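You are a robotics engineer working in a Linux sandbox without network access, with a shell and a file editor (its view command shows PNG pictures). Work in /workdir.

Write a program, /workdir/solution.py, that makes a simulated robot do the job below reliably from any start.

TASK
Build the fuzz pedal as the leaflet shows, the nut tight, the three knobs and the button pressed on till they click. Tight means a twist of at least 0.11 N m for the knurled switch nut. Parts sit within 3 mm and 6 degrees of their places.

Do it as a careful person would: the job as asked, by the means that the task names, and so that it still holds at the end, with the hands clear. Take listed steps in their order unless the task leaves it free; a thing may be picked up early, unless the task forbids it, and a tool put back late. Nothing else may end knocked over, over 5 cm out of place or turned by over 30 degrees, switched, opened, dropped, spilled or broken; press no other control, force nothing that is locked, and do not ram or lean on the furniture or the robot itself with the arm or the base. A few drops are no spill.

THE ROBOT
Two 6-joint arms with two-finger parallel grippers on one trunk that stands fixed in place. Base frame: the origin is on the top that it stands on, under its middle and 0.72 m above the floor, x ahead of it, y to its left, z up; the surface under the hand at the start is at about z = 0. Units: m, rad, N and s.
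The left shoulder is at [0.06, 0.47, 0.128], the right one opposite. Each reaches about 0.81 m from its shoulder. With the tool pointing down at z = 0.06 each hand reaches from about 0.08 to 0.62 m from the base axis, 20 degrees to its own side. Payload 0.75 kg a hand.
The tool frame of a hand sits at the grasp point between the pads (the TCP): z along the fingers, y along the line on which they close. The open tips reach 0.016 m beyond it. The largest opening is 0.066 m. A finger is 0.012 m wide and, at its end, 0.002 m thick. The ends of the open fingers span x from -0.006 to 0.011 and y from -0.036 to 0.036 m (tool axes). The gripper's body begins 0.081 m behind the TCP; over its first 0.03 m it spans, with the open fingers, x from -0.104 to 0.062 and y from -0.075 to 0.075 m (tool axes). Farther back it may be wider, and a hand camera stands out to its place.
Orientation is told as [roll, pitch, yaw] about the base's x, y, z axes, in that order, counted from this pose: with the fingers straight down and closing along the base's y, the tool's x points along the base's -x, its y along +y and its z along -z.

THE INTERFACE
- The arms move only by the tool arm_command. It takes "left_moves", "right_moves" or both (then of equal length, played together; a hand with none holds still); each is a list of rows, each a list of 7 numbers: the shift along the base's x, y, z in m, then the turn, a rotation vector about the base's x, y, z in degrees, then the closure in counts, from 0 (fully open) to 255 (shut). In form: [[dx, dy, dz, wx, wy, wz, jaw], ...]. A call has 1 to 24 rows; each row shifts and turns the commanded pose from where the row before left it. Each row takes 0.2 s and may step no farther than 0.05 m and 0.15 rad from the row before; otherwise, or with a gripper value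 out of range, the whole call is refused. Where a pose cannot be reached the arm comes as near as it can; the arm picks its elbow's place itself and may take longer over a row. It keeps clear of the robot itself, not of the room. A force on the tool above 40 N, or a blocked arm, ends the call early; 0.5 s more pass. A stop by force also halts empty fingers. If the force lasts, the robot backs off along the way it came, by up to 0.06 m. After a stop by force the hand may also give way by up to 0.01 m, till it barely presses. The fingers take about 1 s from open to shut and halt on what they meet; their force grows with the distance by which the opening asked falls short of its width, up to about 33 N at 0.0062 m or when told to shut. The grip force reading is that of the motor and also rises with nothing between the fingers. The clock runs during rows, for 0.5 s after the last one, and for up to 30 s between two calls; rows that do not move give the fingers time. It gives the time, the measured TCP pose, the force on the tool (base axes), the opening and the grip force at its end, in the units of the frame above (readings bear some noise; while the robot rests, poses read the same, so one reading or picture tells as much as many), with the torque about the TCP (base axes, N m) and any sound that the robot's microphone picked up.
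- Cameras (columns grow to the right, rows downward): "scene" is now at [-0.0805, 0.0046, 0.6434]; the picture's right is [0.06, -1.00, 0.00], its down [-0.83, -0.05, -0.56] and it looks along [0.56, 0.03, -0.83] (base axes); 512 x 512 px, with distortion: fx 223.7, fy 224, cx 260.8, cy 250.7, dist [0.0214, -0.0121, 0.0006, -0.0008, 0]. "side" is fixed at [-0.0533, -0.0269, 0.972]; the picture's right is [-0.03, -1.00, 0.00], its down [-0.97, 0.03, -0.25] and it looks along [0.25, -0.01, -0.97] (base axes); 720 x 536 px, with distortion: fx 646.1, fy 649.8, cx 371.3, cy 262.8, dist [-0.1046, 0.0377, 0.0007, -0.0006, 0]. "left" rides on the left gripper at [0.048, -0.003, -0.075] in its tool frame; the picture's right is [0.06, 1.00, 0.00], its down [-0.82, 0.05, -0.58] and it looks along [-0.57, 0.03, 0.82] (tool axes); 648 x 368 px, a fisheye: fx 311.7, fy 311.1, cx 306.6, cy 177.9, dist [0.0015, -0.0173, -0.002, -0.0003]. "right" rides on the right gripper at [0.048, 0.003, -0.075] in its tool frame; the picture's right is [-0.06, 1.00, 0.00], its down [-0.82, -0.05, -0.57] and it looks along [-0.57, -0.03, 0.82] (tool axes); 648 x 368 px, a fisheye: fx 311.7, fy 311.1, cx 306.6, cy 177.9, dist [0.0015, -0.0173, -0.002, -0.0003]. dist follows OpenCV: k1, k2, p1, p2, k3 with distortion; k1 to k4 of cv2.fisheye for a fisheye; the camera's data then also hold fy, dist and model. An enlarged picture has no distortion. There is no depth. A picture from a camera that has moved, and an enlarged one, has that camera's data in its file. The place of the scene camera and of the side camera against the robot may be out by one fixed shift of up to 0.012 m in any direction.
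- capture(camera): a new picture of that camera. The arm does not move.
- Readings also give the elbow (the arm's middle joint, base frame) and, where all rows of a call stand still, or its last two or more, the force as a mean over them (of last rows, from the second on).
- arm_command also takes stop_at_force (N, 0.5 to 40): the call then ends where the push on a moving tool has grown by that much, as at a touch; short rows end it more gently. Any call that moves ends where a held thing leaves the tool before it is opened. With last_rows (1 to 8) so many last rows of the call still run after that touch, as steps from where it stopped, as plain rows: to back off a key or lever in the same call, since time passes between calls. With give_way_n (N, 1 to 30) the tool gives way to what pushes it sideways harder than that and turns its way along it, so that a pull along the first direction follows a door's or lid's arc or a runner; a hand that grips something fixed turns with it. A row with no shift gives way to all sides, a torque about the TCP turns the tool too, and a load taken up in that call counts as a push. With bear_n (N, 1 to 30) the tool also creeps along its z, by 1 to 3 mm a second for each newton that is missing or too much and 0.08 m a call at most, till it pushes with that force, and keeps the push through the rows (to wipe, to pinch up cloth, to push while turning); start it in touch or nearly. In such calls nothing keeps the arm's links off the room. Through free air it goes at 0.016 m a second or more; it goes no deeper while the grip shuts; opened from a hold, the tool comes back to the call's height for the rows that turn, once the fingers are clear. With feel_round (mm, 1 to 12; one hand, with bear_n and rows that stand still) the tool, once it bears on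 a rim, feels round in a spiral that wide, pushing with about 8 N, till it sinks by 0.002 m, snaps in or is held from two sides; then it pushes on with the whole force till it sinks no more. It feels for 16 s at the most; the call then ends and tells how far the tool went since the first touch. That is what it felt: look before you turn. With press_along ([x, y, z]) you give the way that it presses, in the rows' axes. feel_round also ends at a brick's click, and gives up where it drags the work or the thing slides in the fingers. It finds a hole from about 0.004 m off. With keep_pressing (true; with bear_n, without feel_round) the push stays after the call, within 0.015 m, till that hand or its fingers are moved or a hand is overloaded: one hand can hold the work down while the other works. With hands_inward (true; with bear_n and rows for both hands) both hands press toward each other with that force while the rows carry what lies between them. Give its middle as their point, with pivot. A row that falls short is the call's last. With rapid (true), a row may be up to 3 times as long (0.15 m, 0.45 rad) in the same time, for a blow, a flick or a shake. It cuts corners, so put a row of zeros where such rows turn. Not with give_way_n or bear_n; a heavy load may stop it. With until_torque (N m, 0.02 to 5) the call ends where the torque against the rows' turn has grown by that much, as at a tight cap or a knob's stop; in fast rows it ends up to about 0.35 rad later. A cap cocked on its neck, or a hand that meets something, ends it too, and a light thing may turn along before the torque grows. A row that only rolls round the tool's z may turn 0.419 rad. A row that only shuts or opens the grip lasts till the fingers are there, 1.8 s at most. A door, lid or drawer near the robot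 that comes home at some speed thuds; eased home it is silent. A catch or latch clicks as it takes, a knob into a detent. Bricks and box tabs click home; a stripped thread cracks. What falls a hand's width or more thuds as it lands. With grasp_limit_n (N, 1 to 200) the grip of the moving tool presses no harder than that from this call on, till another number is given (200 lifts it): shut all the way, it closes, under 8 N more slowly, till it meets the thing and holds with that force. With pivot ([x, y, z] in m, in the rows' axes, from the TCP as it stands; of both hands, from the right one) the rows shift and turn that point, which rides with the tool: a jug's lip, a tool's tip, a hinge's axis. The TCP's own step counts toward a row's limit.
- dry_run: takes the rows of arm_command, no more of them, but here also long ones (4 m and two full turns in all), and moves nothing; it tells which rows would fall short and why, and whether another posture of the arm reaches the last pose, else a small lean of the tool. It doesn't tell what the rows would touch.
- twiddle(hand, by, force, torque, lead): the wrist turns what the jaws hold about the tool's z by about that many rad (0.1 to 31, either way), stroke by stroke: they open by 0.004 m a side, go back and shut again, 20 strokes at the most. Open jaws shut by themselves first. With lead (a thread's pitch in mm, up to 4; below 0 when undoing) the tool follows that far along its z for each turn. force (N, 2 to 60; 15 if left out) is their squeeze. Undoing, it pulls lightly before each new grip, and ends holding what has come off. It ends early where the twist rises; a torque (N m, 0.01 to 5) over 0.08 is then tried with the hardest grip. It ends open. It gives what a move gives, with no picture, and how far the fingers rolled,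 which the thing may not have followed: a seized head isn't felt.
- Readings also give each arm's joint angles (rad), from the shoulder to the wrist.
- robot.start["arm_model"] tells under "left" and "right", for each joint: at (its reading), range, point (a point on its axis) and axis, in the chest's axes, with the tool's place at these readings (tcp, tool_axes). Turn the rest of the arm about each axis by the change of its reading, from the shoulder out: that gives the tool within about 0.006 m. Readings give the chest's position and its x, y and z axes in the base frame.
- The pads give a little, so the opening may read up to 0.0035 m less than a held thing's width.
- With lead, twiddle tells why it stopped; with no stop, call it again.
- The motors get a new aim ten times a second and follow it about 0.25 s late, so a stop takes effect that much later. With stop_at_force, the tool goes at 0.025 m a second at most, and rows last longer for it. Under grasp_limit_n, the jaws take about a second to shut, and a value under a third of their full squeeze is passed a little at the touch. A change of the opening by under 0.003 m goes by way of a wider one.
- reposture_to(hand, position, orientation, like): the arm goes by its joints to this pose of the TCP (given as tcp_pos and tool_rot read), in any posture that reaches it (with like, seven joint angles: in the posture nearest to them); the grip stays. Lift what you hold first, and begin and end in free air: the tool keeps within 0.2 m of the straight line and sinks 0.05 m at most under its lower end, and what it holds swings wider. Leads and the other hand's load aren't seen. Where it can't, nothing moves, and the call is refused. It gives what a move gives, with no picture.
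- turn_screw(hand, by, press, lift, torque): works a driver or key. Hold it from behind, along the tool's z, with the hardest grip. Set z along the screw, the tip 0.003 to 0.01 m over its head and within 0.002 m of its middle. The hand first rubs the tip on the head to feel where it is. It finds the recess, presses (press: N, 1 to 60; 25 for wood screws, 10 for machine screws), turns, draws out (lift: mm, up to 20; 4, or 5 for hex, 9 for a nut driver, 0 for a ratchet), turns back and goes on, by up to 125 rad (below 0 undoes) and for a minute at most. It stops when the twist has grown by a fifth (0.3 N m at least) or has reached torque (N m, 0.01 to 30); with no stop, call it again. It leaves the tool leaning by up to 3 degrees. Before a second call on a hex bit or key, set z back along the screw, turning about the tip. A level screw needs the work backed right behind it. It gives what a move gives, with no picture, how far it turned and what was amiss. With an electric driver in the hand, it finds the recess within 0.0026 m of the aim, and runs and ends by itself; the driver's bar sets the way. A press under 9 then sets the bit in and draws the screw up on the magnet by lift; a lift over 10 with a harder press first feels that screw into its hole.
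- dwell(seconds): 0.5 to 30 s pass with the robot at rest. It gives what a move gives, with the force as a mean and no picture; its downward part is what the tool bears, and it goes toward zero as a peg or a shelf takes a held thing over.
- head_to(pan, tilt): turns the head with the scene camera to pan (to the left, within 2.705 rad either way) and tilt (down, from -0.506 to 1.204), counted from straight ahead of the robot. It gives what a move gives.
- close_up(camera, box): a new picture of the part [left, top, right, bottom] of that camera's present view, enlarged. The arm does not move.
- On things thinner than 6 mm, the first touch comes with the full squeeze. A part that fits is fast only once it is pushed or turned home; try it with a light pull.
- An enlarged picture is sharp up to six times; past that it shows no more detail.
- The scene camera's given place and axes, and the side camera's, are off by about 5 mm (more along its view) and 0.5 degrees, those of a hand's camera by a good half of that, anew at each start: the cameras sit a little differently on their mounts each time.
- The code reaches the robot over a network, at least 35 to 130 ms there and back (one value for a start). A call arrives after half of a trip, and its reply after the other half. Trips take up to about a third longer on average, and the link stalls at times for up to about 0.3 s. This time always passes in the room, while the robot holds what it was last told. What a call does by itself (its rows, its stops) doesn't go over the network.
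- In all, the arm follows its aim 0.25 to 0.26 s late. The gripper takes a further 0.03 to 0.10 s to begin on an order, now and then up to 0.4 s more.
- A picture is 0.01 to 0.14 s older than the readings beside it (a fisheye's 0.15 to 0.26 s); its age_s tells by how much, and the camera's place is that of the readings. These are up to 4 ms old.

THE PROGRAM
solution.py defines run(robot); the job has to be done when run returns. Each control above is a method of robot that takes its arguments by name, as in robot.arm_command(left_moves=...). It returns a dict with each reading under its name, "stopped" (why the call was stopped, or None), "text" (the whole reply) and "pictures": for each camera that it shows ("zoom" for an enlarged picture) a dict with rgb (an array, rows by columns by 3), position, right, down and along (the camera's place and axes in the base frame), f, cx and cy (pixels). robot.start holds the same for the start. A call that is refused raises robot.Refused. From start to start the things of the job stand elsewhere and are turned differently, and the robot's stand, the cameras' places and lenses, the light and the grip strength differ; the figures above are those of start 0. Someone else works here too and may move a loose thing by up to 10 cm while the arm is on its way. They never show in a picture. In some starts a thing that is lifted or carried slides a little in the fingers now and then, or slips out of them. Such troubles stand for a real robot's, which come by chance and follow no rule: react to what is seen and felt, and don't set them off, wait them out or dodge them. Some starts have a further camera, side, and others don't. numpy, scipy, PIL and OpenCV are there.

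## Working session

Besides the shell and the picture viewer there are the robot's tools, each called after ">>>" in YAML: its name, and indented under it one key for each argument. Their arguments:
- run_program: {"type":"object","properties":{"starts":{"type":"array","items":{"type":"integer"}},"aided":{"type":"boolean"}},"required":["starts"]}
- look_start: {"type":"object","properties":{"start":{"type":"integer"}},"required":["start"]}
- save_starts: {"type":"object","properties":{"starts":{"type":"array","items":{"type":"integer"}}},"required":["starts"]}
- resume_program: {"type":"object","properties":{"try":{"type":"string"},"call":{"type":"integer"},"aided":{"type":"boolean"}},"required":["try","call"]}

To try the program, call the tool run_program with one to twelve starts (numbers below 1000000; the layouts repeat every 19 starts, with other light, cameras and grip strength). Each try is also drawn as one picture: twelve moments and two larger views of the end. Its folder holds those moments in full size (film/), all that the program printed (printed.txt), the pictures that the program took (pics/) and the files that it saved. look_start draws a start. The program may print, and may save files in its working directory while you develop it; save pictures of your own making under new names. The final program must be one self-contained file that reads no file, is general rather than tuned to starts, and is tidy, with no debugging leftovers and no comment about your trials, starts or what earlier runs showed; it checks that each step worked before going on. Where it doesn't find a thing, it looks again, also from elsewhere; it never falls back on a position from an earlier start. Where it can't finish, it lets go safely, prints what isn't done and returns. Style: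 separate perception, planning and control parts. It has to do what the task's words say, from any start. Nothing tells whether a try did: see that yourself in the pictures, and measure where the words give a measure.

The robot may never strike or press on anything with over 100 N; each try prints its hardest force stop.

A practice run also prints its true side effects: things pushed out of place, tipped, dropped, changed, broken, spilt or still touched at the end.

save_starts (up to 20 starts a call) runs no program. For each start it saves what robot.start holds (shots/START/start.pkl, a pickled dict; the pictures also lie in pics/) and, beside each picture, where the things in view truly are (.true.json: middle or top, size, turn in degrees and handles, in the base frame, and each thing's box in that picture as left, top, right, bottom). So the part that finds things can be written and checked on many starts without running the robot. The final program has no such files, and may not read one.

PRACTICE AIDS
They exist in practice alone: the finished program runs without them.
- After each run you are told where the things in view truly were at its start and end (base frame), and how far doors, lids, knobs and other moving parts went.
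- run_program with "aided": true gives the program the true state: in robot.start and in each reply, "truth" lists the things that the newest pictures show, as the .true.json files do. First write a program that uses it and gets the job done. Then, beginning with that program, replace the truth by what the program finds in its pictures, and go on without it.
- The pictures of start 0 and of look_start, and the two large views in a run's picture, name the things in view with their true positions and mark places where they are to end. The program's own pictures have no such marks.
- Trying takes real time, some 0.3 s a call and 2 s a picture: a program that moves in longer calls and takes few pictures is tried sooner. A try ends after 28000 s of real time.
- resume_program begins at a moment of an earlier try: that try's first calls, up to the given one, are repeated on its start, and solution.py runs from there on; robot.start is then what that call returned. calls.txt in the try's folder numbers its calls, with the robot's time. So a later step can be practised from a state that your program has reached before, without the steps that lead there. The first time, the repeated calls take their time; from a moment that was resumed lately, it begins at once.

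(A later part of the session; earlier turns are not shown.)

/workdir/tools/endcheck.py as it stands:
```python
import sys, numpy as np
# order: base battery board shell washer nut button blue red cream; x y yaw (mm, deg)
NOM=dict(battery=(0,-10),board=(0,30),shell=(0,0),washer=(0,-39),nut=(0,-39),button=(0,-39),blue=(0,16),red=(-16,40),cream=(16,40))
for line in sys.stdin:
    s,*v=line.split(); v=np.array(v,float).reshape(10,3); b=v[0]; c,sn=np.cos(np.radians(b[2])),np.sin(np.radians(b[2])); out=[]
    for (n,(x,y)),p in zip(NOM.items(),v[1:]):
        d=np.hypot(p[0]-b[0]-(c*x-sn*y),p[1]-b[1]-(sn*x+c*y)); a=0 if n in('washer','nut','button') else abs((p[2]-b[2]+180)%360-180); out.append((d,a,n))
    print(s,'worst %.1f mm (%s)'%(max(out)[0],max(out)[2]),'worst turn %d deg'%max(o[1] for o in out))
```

View /workdir/runs/052_start308/film.png

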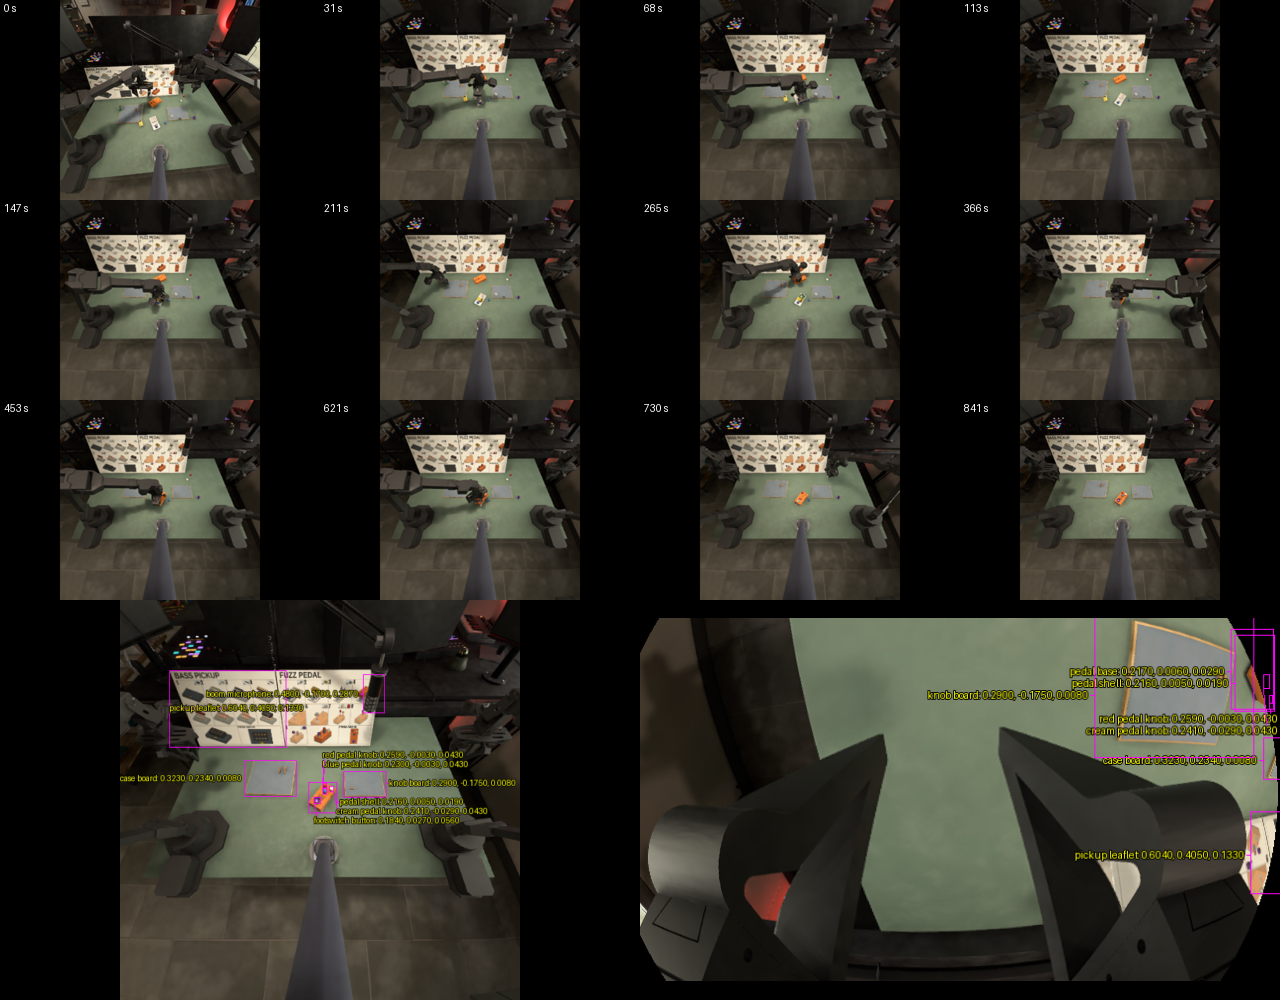

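>>> run_program:
  starts: [314,315,316,317,318,319,320,5001,77777,123456]

```text
start 314: the program ran to its end; ended at 791 s after 623 calls; force stops 0; side effects: none; picture: runs/053_start314/film.png
truly, at the start (base frame, m): pedal base middle [0.317, 0.095, 0.029], turned 97.0 degrees; block battery middle [0.199, 0.125, 0.009], turned -19.0 degrees; circuit board middle [0.459, 0.235, 0.021], turned -79.0 degrees; pedal shell middle [0.297, 0.379, 0.022], turned 82.0 degrees; nylon washer middle [0.26, -0.07, 0.017], turned -90.0 degrees; knurled switch nut middle [0.144, 0.002, 0.004], turned -174.0 degrees; footswitch button middle [0.356, 0.023, 0.006], turned -26.0 degrees; blue pedal knob middle [0.087, -0.142, 0.008], turned -48.0 degrees; red pedal knob middle [0.332, -0.267, 0.008], turned -45.0 degrees; cream pedal knob middle [0.474, -0.159, 0.008], turned -25.0 degrees; boom microphone middle [0.48, -0.12, 0.287], turned 90.0 degrees; knob board middle [0.29, -0.125, 0.008], turned -90.0 degrees; pedal leaflet middle [0.604, 0.03, 0.133], turned -90.0 degrees; case board middle [0.333, 0.31, 0.008], turned -79.0 degrees
truly, at the end (base frame, m): pedal base middle [0.234, 0.016, 0.029], turned 87.0 degrees; block battery middle [0.244, 0.014, 0.014], turned 87.0 degrees; circuit board middle [0.204, 0.018, 0.028], turned 87.0 degrees; pedal shell middle [0.234, 0.016, 0.019], turned 87.0 degrees; nylon washer middle [0.273, 0.014, 0.035], turned 48.0 degrees; knurled switch nut middle [0.273, 0.013, 0.04], turned 133.0 degrees; footswitch button middle [0.273, 0.013, 0.056], turned -14.0 degrees; blue pedal knob middle [0.218, 0.017, 0.043], turned 87.0 degrees; red pedal knob middle [0.193, 0.002, 0.043], turned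 88.0 degrees; cream pedal knob middle [0.194, 0.034, 0.043], turned 87.0 degrees; case board middle [0.333, 0.31, 0.008], turned -79.0 degrees; pickup leaflet middle [0.604, 0.455, 0.133], turned -90.0 degrees; knob board middle [0.29, -0.125, 0.008], turned -90.0 degrees; boom microphone middle [0.48, -0.12, 0.287], turned 90.0 degrees
the left hand was stopped in row 7 (left hand): the held thing left the tool; the commanded pose is now the measured one; trying again
the battery has left the fingers
the pedal is built

start 315: the program ran to its end; ended at 847 s after 662 calls; force stops 0; side effects: none; picture: runs/053_start315/film.png
truly, at the start (base frame, m): pedal base middle [0.383, -0.111, 0.029], turned -92.0 degrees; block battery middle [0.371, -0.009, 0.009], turned -164.0 degrees; circuit board middle [0.216, 0.059, 0.017], turned -46.0 degrees; pedal shell middle [0.263, 0.38, 0.02], turned -86.0 degrees; nylon washer middle [0.21, -0.12, 0.017], turned -90.0 degrees; knurled switch nut middle [0.191, -0.311, 0.004], turned 54.0 degrees; footswitch button middle [0.185, -0.269, 0.01], turned -3.0 degrees; blue pedal knob middle [0.114, 0.045, 0.008], turned -180.0 degrees; red pedal knob middle [0.386, -0.276, 0.008], turned 155.0 degrees; cream pedal knob middle [0.375, -0.203, 0.008], turned -161.0 degrees; boom microphone middle [0.43, -0.17, 0.287], turned 90.0 degrees; knob board middle [0.24, -0.175, 0.008], turned -90.0 degrees; pedal leaflet middle [0.554, -0.02, 0.133], turned -90.0 degrees; case board middle [0.251, 0.259, 0.008], turned -97.0 degrees
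truly, at the end (base frame, m): pedal base middle [0.26, -0.022, 0.029], turned -62.0 degrees; block battery middle [0.251, -0.027, 0.014], turned -61.0 degrees; circuit board middle [0.287, -0.009, 0.028], turned -63.0 degrees; pedal shell middle [0.26, -0.023, 0.019], turned -64.0 degrees; nylon washer middle [0.225, -0.04, 0.035], turned 64.0 degrees; knurled switch nut middle [0.225, -0.041, 0.04], turned -25.0 degrees; footswitch button middle [0.225, -0.041, 0.056], turned 174.0 degrees; blue pedal knob middle [0.274, -0.015, 0.043], turned -63.0 degrees; red pedal knob middle [0.288, 0.01, 0.043], turned -63.0 degrees; cream pedal knob middle [0.303, -0.019, 0.043], turned -64.0 degrees; case board middle [0.251, 0.259, 0.008], turned -97.0 degrees; pickup leaflet middle [0.554, 0.405, 0.133], turned -90.0 degrees; boom microphone middle [0.43, -0.17, 0.287], turned 90.0 degrees; knob board middle [0.24, -0.175, 0.008], turned -90.0 degrees
the button does not lie as it seemed to; trying again
the button does not lie as it seemed to; trying again
the pedal is built

start 316: the program ran to its end; ended at 914 s after 709 calls; force stops 0; side effects: none; picture: runs/053_start316/film.png
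truly, at the start (base frame, m): pedal base middle [0.098, 0.104, 0.029], turned 115.0 degrees; block battery middle [0.31, -0.021, 0.009], turned -54.0 degrees; circuit board middle [0.167, -0.008, 0.017], turned 180.0 degrees; pedal shell middle [0.318, 0.334, 0.021], turned -66.0 degrees; nylon washer middle [0.16, -0.07, 0.017], turned -90.0 degrees; knurled switch nut middle [0.161, -0.27, 0.004], turned -133.0 degrees; footswitch button middle [0.307, -0.266, 0.006], turned -71.0 degrees; blue pedal knob middle [0.233, 0.034, 0.008], turned -97.0 degrees; red pedal knob middle [0.301, 0.121, 0.008], turned -46.0 degrees; cream pedal knob middle [0.198, 0.048, 0.008], turned 165.0 degrees; boom microphone middle [0.38, -0.12, 0.287], turned 90.0 degrees; pedal leaflet middle [0.504, 0.03, 0.133], turned -90.0 degrees; case board middle [0.215, 0.289, 0.008], turned -90.0 degrees; knob board middle [0.19, -0.125, 0.008], turned -90.0 degrees; pickup leaflet middle [0.504, 0.455, 0.133], turned -90.0 degrees
truly, at the end (base frame, m): pedal base middle [0.159, 0.133, 0.029], turned 116.0 degrees; block battery middle [0.167, 0.137, 0.014], turned 116.0 degrees; circuit board middle [0.132, 0.12, 0.028], turned 116.0 degrees; pedal shell middle [0.159, 0.133, 0.019], turned 115.0 degrees; nylon washer middle [0.195, 0.149, 0.035], turned 65.0 degrees; knurled switch nut middle [0.195, 0.149, 0.04], turned -140.0 degrees; footswitch button middle [0.195, 0.149, 0.056], turned -60.0 degrees; blue pedal knob middle [0.144, 0.126, 0.043], turned 114.0 degrees; red pedal knob middle [0.13, 0.101, 0.043], turned 116.0 degrees; cream pedal knob middle [0.116, 0.13, 0.043], turned 116.0 degrees; pickup leaflet middle [0.504, 0.455, 0.133], turned -90.0 degrees; case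 board middle [0.215, 0.289, 0.008], turned -90.0 degrees; boom microphone middle [0.38, -0.12, 0.287], turned 90.0 degrees; knob board middle [0.19, -0.125, 0.008], turned -90.0 degrees
the battery is not where it was seen; trying again
the pedal is built

start 317: the program ran to its end; ended at 882 s after 674 calls; force stops 0; side effects: none; picture: runs/053_start317/film.png
truly, at the start (base frame, m): pedal base middle [0.389, -0.106, 0.029], turned -169.0 degrees; block battery middle [0.093, 0.039, 0.009], turned 11.0 degrees; circuit board middle [0.333, 0.199, 0.025], turned 100.0 degrees; pedal shell middle [0.2, 0.36, 0.022], turned 178.0 degrees; nylon washer middle [0.21, -0.07, 0.017], turned -90.0 degrees; knurled switch nut middle [0.309, 0.077, 0.004], turned -133.0 degrees; footswitch button middle [0.073, 0.099, 0.006], turned -158.0 degrees; blue pedal knob middle [0.123, 0.161, 0.008], turned 29.0 degrees; red pedal knob middle [0.3, -0.258, 0.008], turned -31.0 degrees; cream pedal knob middle [0.256, 0.078, 0.008], turned 91.0 degrees; boom microphone middle [0.43, -0.12, 0.287], turned 90.0 degrees; pedal leaflet middle [0.554, 0.03, 0.133], turned -90.0 degrees; case board middle [0.255, 0.28, 0.008], turned -90.0 degrees; knob board middle [0.24, -0.125, 0.008], turned -90.0 degrees; pickup leaflet middle [0.554, 0.455, 0.133], turned -90.0 degrees
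truly, at the end (base frame, m): pedal base middle [0.208, 0.012, 0.029], turned 80.0 degrees; block battery middle [0.218, 0.009, 0.014], turned 79.0 degrees; circuit board middle [0.178, 0.017, 0.028], turned 78.0 degrees; pedal shell middle [0.208, 0.012, 0.019], turned 79.0 degrees; nylon washer middle [0.247, 0.004, 0.035], turned 9.0 degrees; knurled switch nut middle [0.246, 0.004, 0.04], turned 63.0 degrees; footswitch button middle [0.246, 0.004, 0.056], turned -48.0 degrees; blue pedal knob middle [0.192, 0.014, 0.043], turned 79.0 degrees; red pedal knob middle [0.165, 0.004, 0.043], turned 78.0 degrees; cream pedal knob middle [0.172, 0.035, 0.043], turned 79.0 degrees; case board middle [0.255, 0.28, 0.008], turned -90.0 degrees; pickup leaflet middle [0.554, 0.455, 0.133], turned -90.0 degrees; boom microphone middle [0.43, -0.12, 0.287], turned 90.0 degrees; knob board middle [0.24, -0.125, 0.008], turned -90.0 degrees
the base is slipping; trying again
the base has left the fingers
the base is not where it was seen; trying again
the pedal is built

start 318: the program ran to its end; ended at 917 s after 710 calls; force stops 0; side effects: none; picture: runs/053_start318/film.png
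truly, at the start (base frame, m): pedal base middle [0.14, 0.016, 0.029], turned 93.0 degrees; block battery middle [0.35, 0.147, 0.009], turned -118.0 degrees; circuit board middle [0.325, -0.066, 0.017], turned -62.0 degrees; pedal shell middle [0.132, 0.202, 0.022], turned -23.0 degrees; nylon washer middle [0.15, -0.12, 0.017], turned -86.0 degrees; knurled switch nut middle [0.292, -0.214, 0.004], turned 29.0 degrees; footswitch button middle [0.141, -0.191, 0.014], turned 42.0 degrees; blue pedal knob middle [0.086, -0.053, 0.008], turned -82.0 degrees; red pedal knob middle [0.223, 0.099, 0.008], turned 120.0 degrees; cream pedal knob middle [0.114, -0.288, 0.008], turned 163.0 degrees; boom microphone middle [0.38, -0.17, 0.287], turned 90.0 degrees; pedal leaflet middle [0.504, -0.02, 0.133], turned -90.0 degrees; knob board middle [0.184, -0.173, 0.008], turned -86.0 degrees; case board middle [0.205, 0.23, 0.008], turned -90.0 degrees; pickup leaflet middle [0.504, 0.405, 0.133], turned -90.0 degrees
truly, at the end (base frame, m): pedal base middle [0.197, 0.0, 0.029], turned 54.0 degrees; block battery middle [0.206, -0.007, 0.014], turned 54.0 degrees; circuit board middle [0.173, 0.018, 0.028], turned 54.0 degrees; pedal shell middle [0.197, 0.001, 0.019], turned 53.0 degrees; nylon washer middle [0.229, -0.023, 0.035], turned 59.0 degrees; knurled switch nut middle [0.229, -0.023, 0.04], turned -150.0 degrees; footswitch button middle [0.229, -0.023, 0.056], turned 81.0 degrees; blue pedal knob middle [0.184, 0.01, 0.043], turned 55.0 degrees; red pedal knob middle [0.156, 0.011, 0.043], turned 53.0 degrees; cream pedal knob middle [0.175, 0.037, 0.043], turned 54.0 degrees; pickup leaflet middle [0.504, 0.405, 0.133], turned -90.0 degrees; boom microphone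 middle [0.38, -0.17, 0.287], turned 90.0 degrees; case board middle [0.205, 0.23, 0.008], turned -90.0 degrees; knob board middle [0.184, -0.173, 0.008], turned -86.0 degrees
the base is slipping; trying again
the base has left the fingers
the left hand was stopped in row 7 (left hand): the held thing left the tool; the commanded pose is now the measured one; trying again
the battery has left the fingers
the battery is not where it was seen; trying again
the pedal is built

start 319: the program ran to its end; ended at 768 s after 621 calls; force stops 0; side effects: none; picture: runs/053_start319/film.png
truly, at the start (base frame, m): pedal base middle [0.342, -0.034, 0.029], turned -94.0 degrees; block battery middle [0.17, -0.107, 0.009], turned -126.0 degrees; circuit board middle [0.255, -0.187, 0.031], turned 164.0 degrees; pedal shell middle [0.422, 0.207, 0.02], turned 74.0 degrees; nylon washer middle [0.263, -0.161, 0.017], turned -88.0 degrees; knurled switch nut middle [0.323, -0.343, 0.004], turned 16.0 degrees; footswitch button middle [0.271, -0.368, 0.006], turned -54.0 degrees; blue pedal knob middle [0.413, -0.132, 0.008], turned 14.0 degrees; red pedal knob middle [0.167, 0.018, 0.008], turned -145.0 degrees; cream pedal knob middle [0.069, -0.18, 0.008], turned 164.0 degrees; boom microphone middle [0.48, -0.22, 0.287], turned 90.0 degrees; knob board middle [0.29, -0.225, 0.008], turned -90.0 degrees; case board middle [0.306, 0.218, 0.008], turned -107.0 degrees; pedal leaflet middle [0.604, -0.07, 0.133], turned -90.0 degrees
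truly, at the end (base frame, m): pedal base middle [0.234, -0.024, 0.029], turned -64.0 degrees; block battery middle [0.225, -0.029, 0.014], turned -64.0 degrees; circuit board middle [0.261, -0.011, 0.028], turned -64.0 degrees; pedal shell middle [0.234, -0.025, 0.019], turned -65.0 degrees; nylon washer middle [0.199, -0.041, 0.035], turned 61.0 degrees; knurled switch nut middle [0.199, -0.041, 0.04], turned -73.0 degrees; footswitch button middle [0.199, -0.041, 0.056], turned 16.0 degrees; blue pedal knob middle [0.248, -0.017, 0.043], turned -65.0 degrees; red pedal knob middle [0.263, 0.007, 0.043], turned -64.0 degrees; cream pedal knob middle [0.277, -0.022, 0.043], turned -64.0 degrees; knob board middle [0.29, -0.225, 0.008], turned -90.0 degrees; case board middle [0.306, 0.218, 0.008], turned -107.0 degrees; boom microphone middle [0.48, -0.22, 0.287], turned 90.0 degrees; pickup leaflet middle [0.604, 0.355, 0.133], turned -90.0 degrees
the pedal is built

start 320: the program ran to its end; ended at 929 s after 702 calls; force stops 0; side effects: none; picture: runs/053_start320/film.png
truly, at the start (base frame, m): pedal base middle [0.431, -0.035, 0.029], turned 87.0 degrees; block battery middle [0.263, 0.067, 0.009], turned 119.0 degrees; circuit board middle [0.186, 0.256, 0.021], turned -133.0 degrees; pedal shell middle [0.37, 0.384, 0.022], turned -48.0 degrees; nylon washer middle [0.26, -0.07, 0.017], turned -90.0 degrees; knurled switch nut middle [0.268, 0.122, 0.004], turned 1.0 degrees; footswitch button middle [0.207, 0.093, 0.006], turned -164.0 degrees; blue pedal knob middle [0.1, 0.055, 0.008], turned 102.0 degrees; red pedal knob middle [0.114, -0.11, 0.008], turned 129.0 degrees; cream pedal knob middle [0.28, -0.127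, 0.016], turned 0.0 degrees; boom microphone middle [0.48, -0.12, 0.287], turned 90.0 degrees; knob board middle [0.29, -0.125, 0.008], turned -90.0 degrees; case board middle [0.312, 0.297, 0.008], turned -100.0 degrees; pedal leaflet middle [0.604, 0.03, 0.133], turned -90.0 degrees; pickup leaflet middle [0.604, 0.455, 0.133], turned -90.0 degrees
truly, at the end (base frame, m): pedal base middle [0.18, -0.001, 0.029], turned 142.0 degrees; block battery middle [0.186, 0.007, 0.014], turned 142.0 degrees; circuit board middle [0.161, -0.025, 0.028], turned 142.0 degrees; pedal shell middle [0.18, 0.0, 0.019], turned 141.0 degrees; nylon washer middle [0.204, 0.029, 0.035], turned -11.0 degrees; knurled switch nut middle [0.204, 0.03, 0.04], turned -43.0 degrees; footswitch button middle [0.204, 0.03, 0.056], turned -158.0 degrees; blue pedal knob middle [0.17, -0.014, 0.043], turned 141.0 degrees; red pedal knob middle [0.167, -0.042, 0.043], turned 141.0 degrees; cream pedal knob middle [0.142, -0.022, 0.043], turned 141.0 degrees; case board middle [0.312, 0.297, 0.008], turned -100.0 degrees; pickup leaflet middle [0.604, 0.455, 0.133], turned -90.0 degrees; knob board middle [0.29, -0.125, 0.008], turned -90.0 degrees; boom microphone middle [0.48, -0.12, 0.287], turned 90.0 degrees
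the left hand was stopped in row 7 (left hand): the held thing left the tool; the commanded pose is now the measured one; trying again
the battery has left the fingers
the pedal is built

start 5001: the program ran to its end; ended at 857 s after 681 calls; force stops 0; side effects: none; picture: runs/053_start5001/film.png
truly, at the start (base frame, m): pedal base middle [0.218, 0.029, 0.029], turned -70.0 degrees; block battery middle [0.22, 0.138, 0.014], turned 16.0 degrees; circuit board middle [0.379, 0.333, 0.025], turned -140.0 degrees; pedal shell middle [0.422, 0.018, 0.014], turned -148.0 degrees; nylon washer middle [0.26, -0.12, 0.017], turned -90.0 degrees; knurled switch nut middle [0.229, -0.182, 0.012], turned 142.0 degrees; footswitch button middle [0.232, -0.308, 0.006], turned -144.0 degrees; blue pedal knob middle [0.207, -0.058, 0.008], turned -53.0 degrees; red pedal knob middle [0.48, -0.282, 0.008], turned -13.0 degrees; cream pedal knob middle [0.418, -0.237, 0.008], turned 72.0 degrees; boom microphone middle [0.48, -0.17, 0.287], turned 90.0 degrees; knob board middle [0.29, -0.175, 0.008], turned -90.0 degrees; case board middle [0.323, 0.234, 0.008], turned -92.0 degrees; pedal leaflet middle [0.604, -0.02, 0.133], turned -90.0 degrees; pickup leaflet middle [0.604, 0.405, 0.133], turned -90.0 degrees
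truly, at the end (base frame, m): pedal base middle [0.215, 0.009, 0.029], turned -123.0 degrees; block battery middle [0.207, 0.013, 0.014], turned -122.0 degrees; circuit board middle [0.24, -0.007, 0.028], turned -124.0 degrees; pedal shell middle [0.215, 0.008, 0.019], turned -124.0 degrees; nylon washer middle [0.183, 0.029, 0.035], turned 38.0 degrees; knurled switch nut middle [0.182, 0.03, 0.04], turned -102.0 degrees; footswitch button middle [0.182, 0.03, 0.056], turned -141.0 degrees; blue pedal knob middle [0.229, 0.0, 0.043], turned -123.0 degrees; red pedal knob middle [0.257, 0.0, 0.043], turned -125.0 degrees; cream pedal knob middle [0.239, -0.026, 0.043], turned -124.0 degrees; case board middle [0.323, 0.234, 0.008], turned -92.0 degrees; knob board middle [0.29, -0.175, 0.008], turned -90.0 degrees; boom microphone middle [0.48, -0.17, 0.287], turned 90.0 degrees; pickup leaflet middle [0.604, 0.405, 0.133], turned -90.0 degrees
the nut is not where it was seen; trying again
the blue knob is not where it was seen; trying again
the pedal is built

start 77777: the program ran to its end; ended at 801 s after 619 calls; force stops 0; side effects: none; picture: runs/053_start77777/film.png
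truly, at the start (base frame, m): pedal base middle [0.317, 0.095, 0.029], turned 97.0 degrees; block battery middle [0.199, 0.125, 0.009], turned -19.0 degrees; circuit board middle [0.459, 0.235, 0.021], turned -79.0 degrees; pedal shell middle [0.297, 0.379, 0.022], turned 82.0 degrees; nylon washer middle [0.26, -0.07, 0.017], turned -90.0 degrees; knurled switch nut middle [0.144, 0.002, 0.004], turned -174.0 degrees; footswitch button middle [0.356, 0.023, 0.006], turned -26.0 degrees; blue pedal knob middle [0.087, -0.142, 0.008], turned -48.0 degrees; red pedal knob middle [0.332, -0.267, 0.008], turned -45.0 degrees; cream pedal knob middle [0.474, -0.159, 0.008], turned -25.0 degrees; boom microphone middle [0.48, -0.12, 0.287], turned 90.0 degrees; knob board middle [0.29, -0.125, 0.008], turned -90.0 degrees; pedal leaflet middle [0.604, 0.03, 0.133], turned -90.0 degrees; case board middle [0.333, 0.31, 0.008], turned -79.0 degrees
truly, at the end (base frame, m): pedal base middle [0.25, 0.015, 0.029], turned 88.0 degrees; block battery middle [0.26, 0.014, 0.014], turned 88.0 degrees; circuit board middle [0.22, 0.016, 0.028], turned 88.0 degrees; pedal shell middle [0.25, 0.016, 0.019], turned 88.0 degrees; nylon washer middle [0.288, 0.014, 0.035], turned 133.0 degrees; knurled switch nut middle [0.289, 0.014, 0.04], turned 44.0 degrees; footswitch button middle [0.289, 0.014, 0.056], turned -28.0 degrees; blue pedal knob middle [0.234, 0.015, 0.043], turned 88.0 degrees; red pedal knob middle [0.209, 0.0, 0.043], turned 88.0 degrees; cream pedal knob middle [0.21, 0.032, 0.043], turned 88.0 degrees; case board middle [0.333, 0.31, 0.008], turned -79.0 degrees; pickup leaflet middle [0.604, 0.455, 0.133], turned -90.0 degrees; knob board middle [0.29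, -0.125, 0.008], turned -90.0 degrees; boom microphone middle [0.48, -0.12, 0.287], turned 90.0 degrees
the pedal is built

start 123456: the program ran to its end; ended at 870 s after 666 calls; force stops 0; side effects: none; picture: runs/053_start123456/film.png
truly, at the start (base frame, m): pedal base middle [0.389, -0.106, 0.029], turned -169.0 degrees; block battery middle [0.093, 0.039, 0.009], turned 11.0 degrees; circuit board middle [0.333, 0.199, 0.025], turned 100.0 degrees; pedal shell middle [0.2, 0.36, 0.022], turned 178.0 degrees; nylon washer middle [0.21, -0.07, 0.017], turned -90.0 degrees; knurled switch nut middle [0.309, 0.077, 0.004], turned -133.0 degrees; footswitch button middle [0.073, 0.099, 0.006], turned -158.0 degrees; blue pedal knob middle [0.123, 0.161, 0.008], turned 29.0 degrees; red pedal knob middle [0.3, -0.258, 0.008], turned -31.0 degrees; cream pedal knob middle [0.256, 0.078, 0.008], turned 91.0 degrees; boom microphone middle [0.43, -0.12, 0.287], turned 90.0 degrees; pedal leaflet middle [0.554, 0.03, 0.133], turned -90.0 degrees; knob board middle [0.24, -0.125, 0.008], turned -90.0 degrees; case board middle [0.255, 0.28, 0.008], turned -90.0 degrees; pickup leaflet middle [0.554, 0.455, 0.133], turned -90.0 degrees
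truly, at the end (base frame, m): pedal base middle [0.215, 0.014, 0.029], turned -98.0 degrees; block battery middle [0.205, 0.014, 0.014], turned -97.0 degrees; circuit board middle [0.245, 0.009, 0.028], turned -99.0 degrees; pedal shell middle [0.216, 0.013, 0.019], turned -100.0 degrees; nylon washer middle [0.177, 0.019, 0.035], turned -36.0 degrees; knurled switch nut middle [0.176, 0.019, 0.04], turned 176.0 degrees; footswitch button middle [0.176, 0.019, 0.056], turned -152.0 degrees; blue pedal knob middle [0.231, 0.011, 0.043], turned -99.0 degrees; red pedal knob middle [0.257, 0.023, 0.043], turned -100.0 degrees; cream pedal knob middle [0.252, -0.008, 0.043], turned -99.0 degrees; case board middle [0.255, 0.281, 0.008], turned -90.0 degrees; pickup leaflet middle [0.554, 0.455, 0.133], turned -90.0 degrees; boom microphone middle [0.43, -0.12, 0.287], turned 90.0 degrees; knob board middle [0.24, -0.125, 0.008], turned -90.0 degrees
the pedal is built
```

```bash
cd /workdir && python3 tools/endcheck.py <<'E'
314 234 16 87 244 14 87 204 18 87 234 16 87 273 14 0 273 13 0 273 13 0 218 17 87 193 2 88 194 34 87
315 260 -22 -62 251 -27 -61 287 -9 -63 260 -23 -64 225 -40 0 225 -41 0 225 -41 0 274 -15 -63 288 10 -63 303 -19 -64
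316 159 133 116 167 137 116 132 120 116 159 133 115 195 149 0 195 149 0 195 149 0 144 126 114 130 101 116 116 130 116
317 208 12 80 218 9 79 178 17 78 208 12 79 247 4 0 246 4 0 246 4 0 192 14 79 165 4 78 172 35 79
318 197 0 54 206 -7 54 173 18 54 197 1 53 229 -23 0 229 -23 0 229 -23 0 184 10 55 156 11 53 175 37 54
319 234 -24 -64 225 -29 -64 261 -11 -64 234 -25 -65 199 -41 0 199 -41 0 199 -41 0 248 -17 -65 263 7 -64 277 -22 -64
320 180 -1 142 186 7 142 161 -25 142 180 0 141 204 29 0 204 30 0 204 30 0 170 -14 141 167 -42 141 142 -22 141
5001 215 9 -123 207 13 -122 240 -7 -124 215 8 -124 183 29 0 182 30 0 182 30 0 229 0 -123 257 0 -125 239 -26 -124
77777 250 15 88 260 14 88 220 16 88 250 16 88 288 14 0 289 14 0 289 14 0 234 15 88 209 0 88 210 32 88
123456 215 14 -98 205 14 -97 245 9 -99 216 13 -100 177 19 0 176 19 0 176 19 0 231 11 -99 257 23 -100 252 -8 -99
E
cmp solution.py runs/053_start314/solution.py && cmp solution.py runs/052_start304/solution.py && echo same file
grep -nE "truth|open\(|pickle|harness|sys\." solution.py
echo slips: $(grep -l "left the fingers" runs/05[23]*/printed.txt | wc -l); echo elsewhere: $(grep -lE "not where it was seen|does not lie as" runs/05[23]*/printed.txt | wc -l); echo reseat: $(grep -l "does not sit right" runs/05[23]*/printed.txt | wc -l); echo far: $(grep -l "far from" runs/05[23]*/printed.txt | wc -l)
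ls runs/053_start314/film; python3 - <<'E'
import cv2,glob,numpy as np
ims=[]
for d in sorted(glob.glob('/workdir/runs/05[23]_*')):
    im=cv2.imread(d+'/film.png')[400:600,1020:1220]
    im=cv2.resize(im[25:150,20:180],None,fx=1.6,fy=1.6,interpolation=cv2.INTER_CUBIC); cv2.putText(im,d.split('start')[1],(3,14),0,.5,(255,255,255),1); ims.append(im)
ims+=[0*ims[0]]*(-len(ims)%6)
cv2.imwrite('/workdir/v/ends.png',np.vstack([np.hstack(ims[i:i+6]) for i in range(0,len(ims),6)]))
E
```

```text
314 worst 1.5 mm (battery) worst turn 1 deg
315 worst 1.7 mm (cream) worst turn 2 deg
316 worst 1.4 mm (washer) worst turn 2 deg
317 worst 1.4 mm (washer) worst turn 2 deg
318 worst 1.4 mm (battery) worst turn 1 deg
319 worst 1.2 mm (cream) worst turn 1 deg
320 worst 1.0 mm (red) worst turn 1 deg
5001 worst 1.5 mm (battery) worst turn 2 deg
77777 worst 1.0 mm (washer) worst turn 0 deg
123456 worst 1.4 mm (shell) worst turn 2 deg
same file
slips: 6
elsewhere: 8
reseat: 2
far: 1
00_0s.png
01_17s.png
02_69s.png
03_90s.png
04_144s.png
05_180s.png
06_255s.png
07_321s.png
08_445s.png
09_549s.png
10_716s.png
11_791s.png
```

View /workdir/v/ends.png

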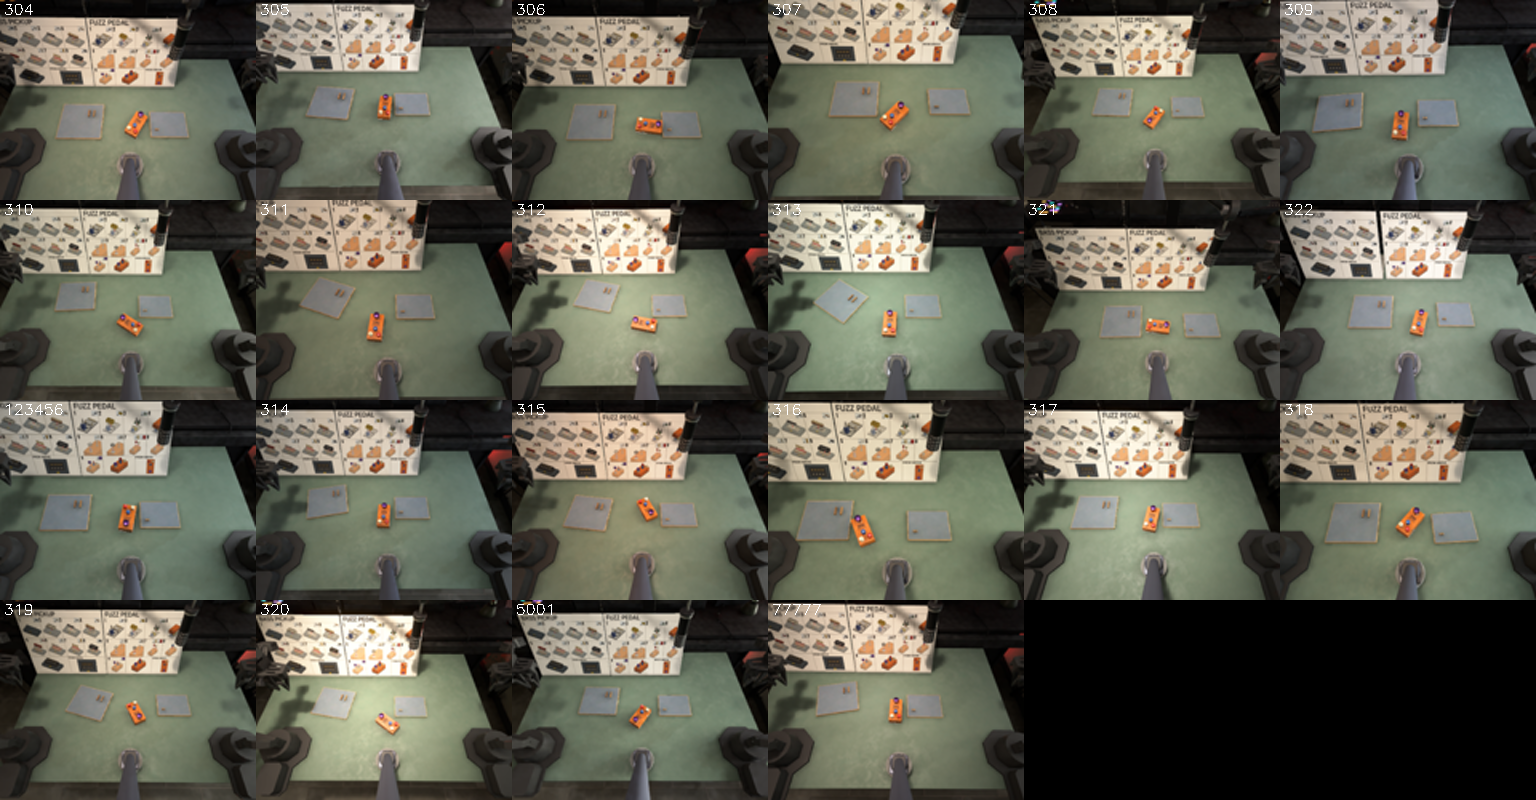

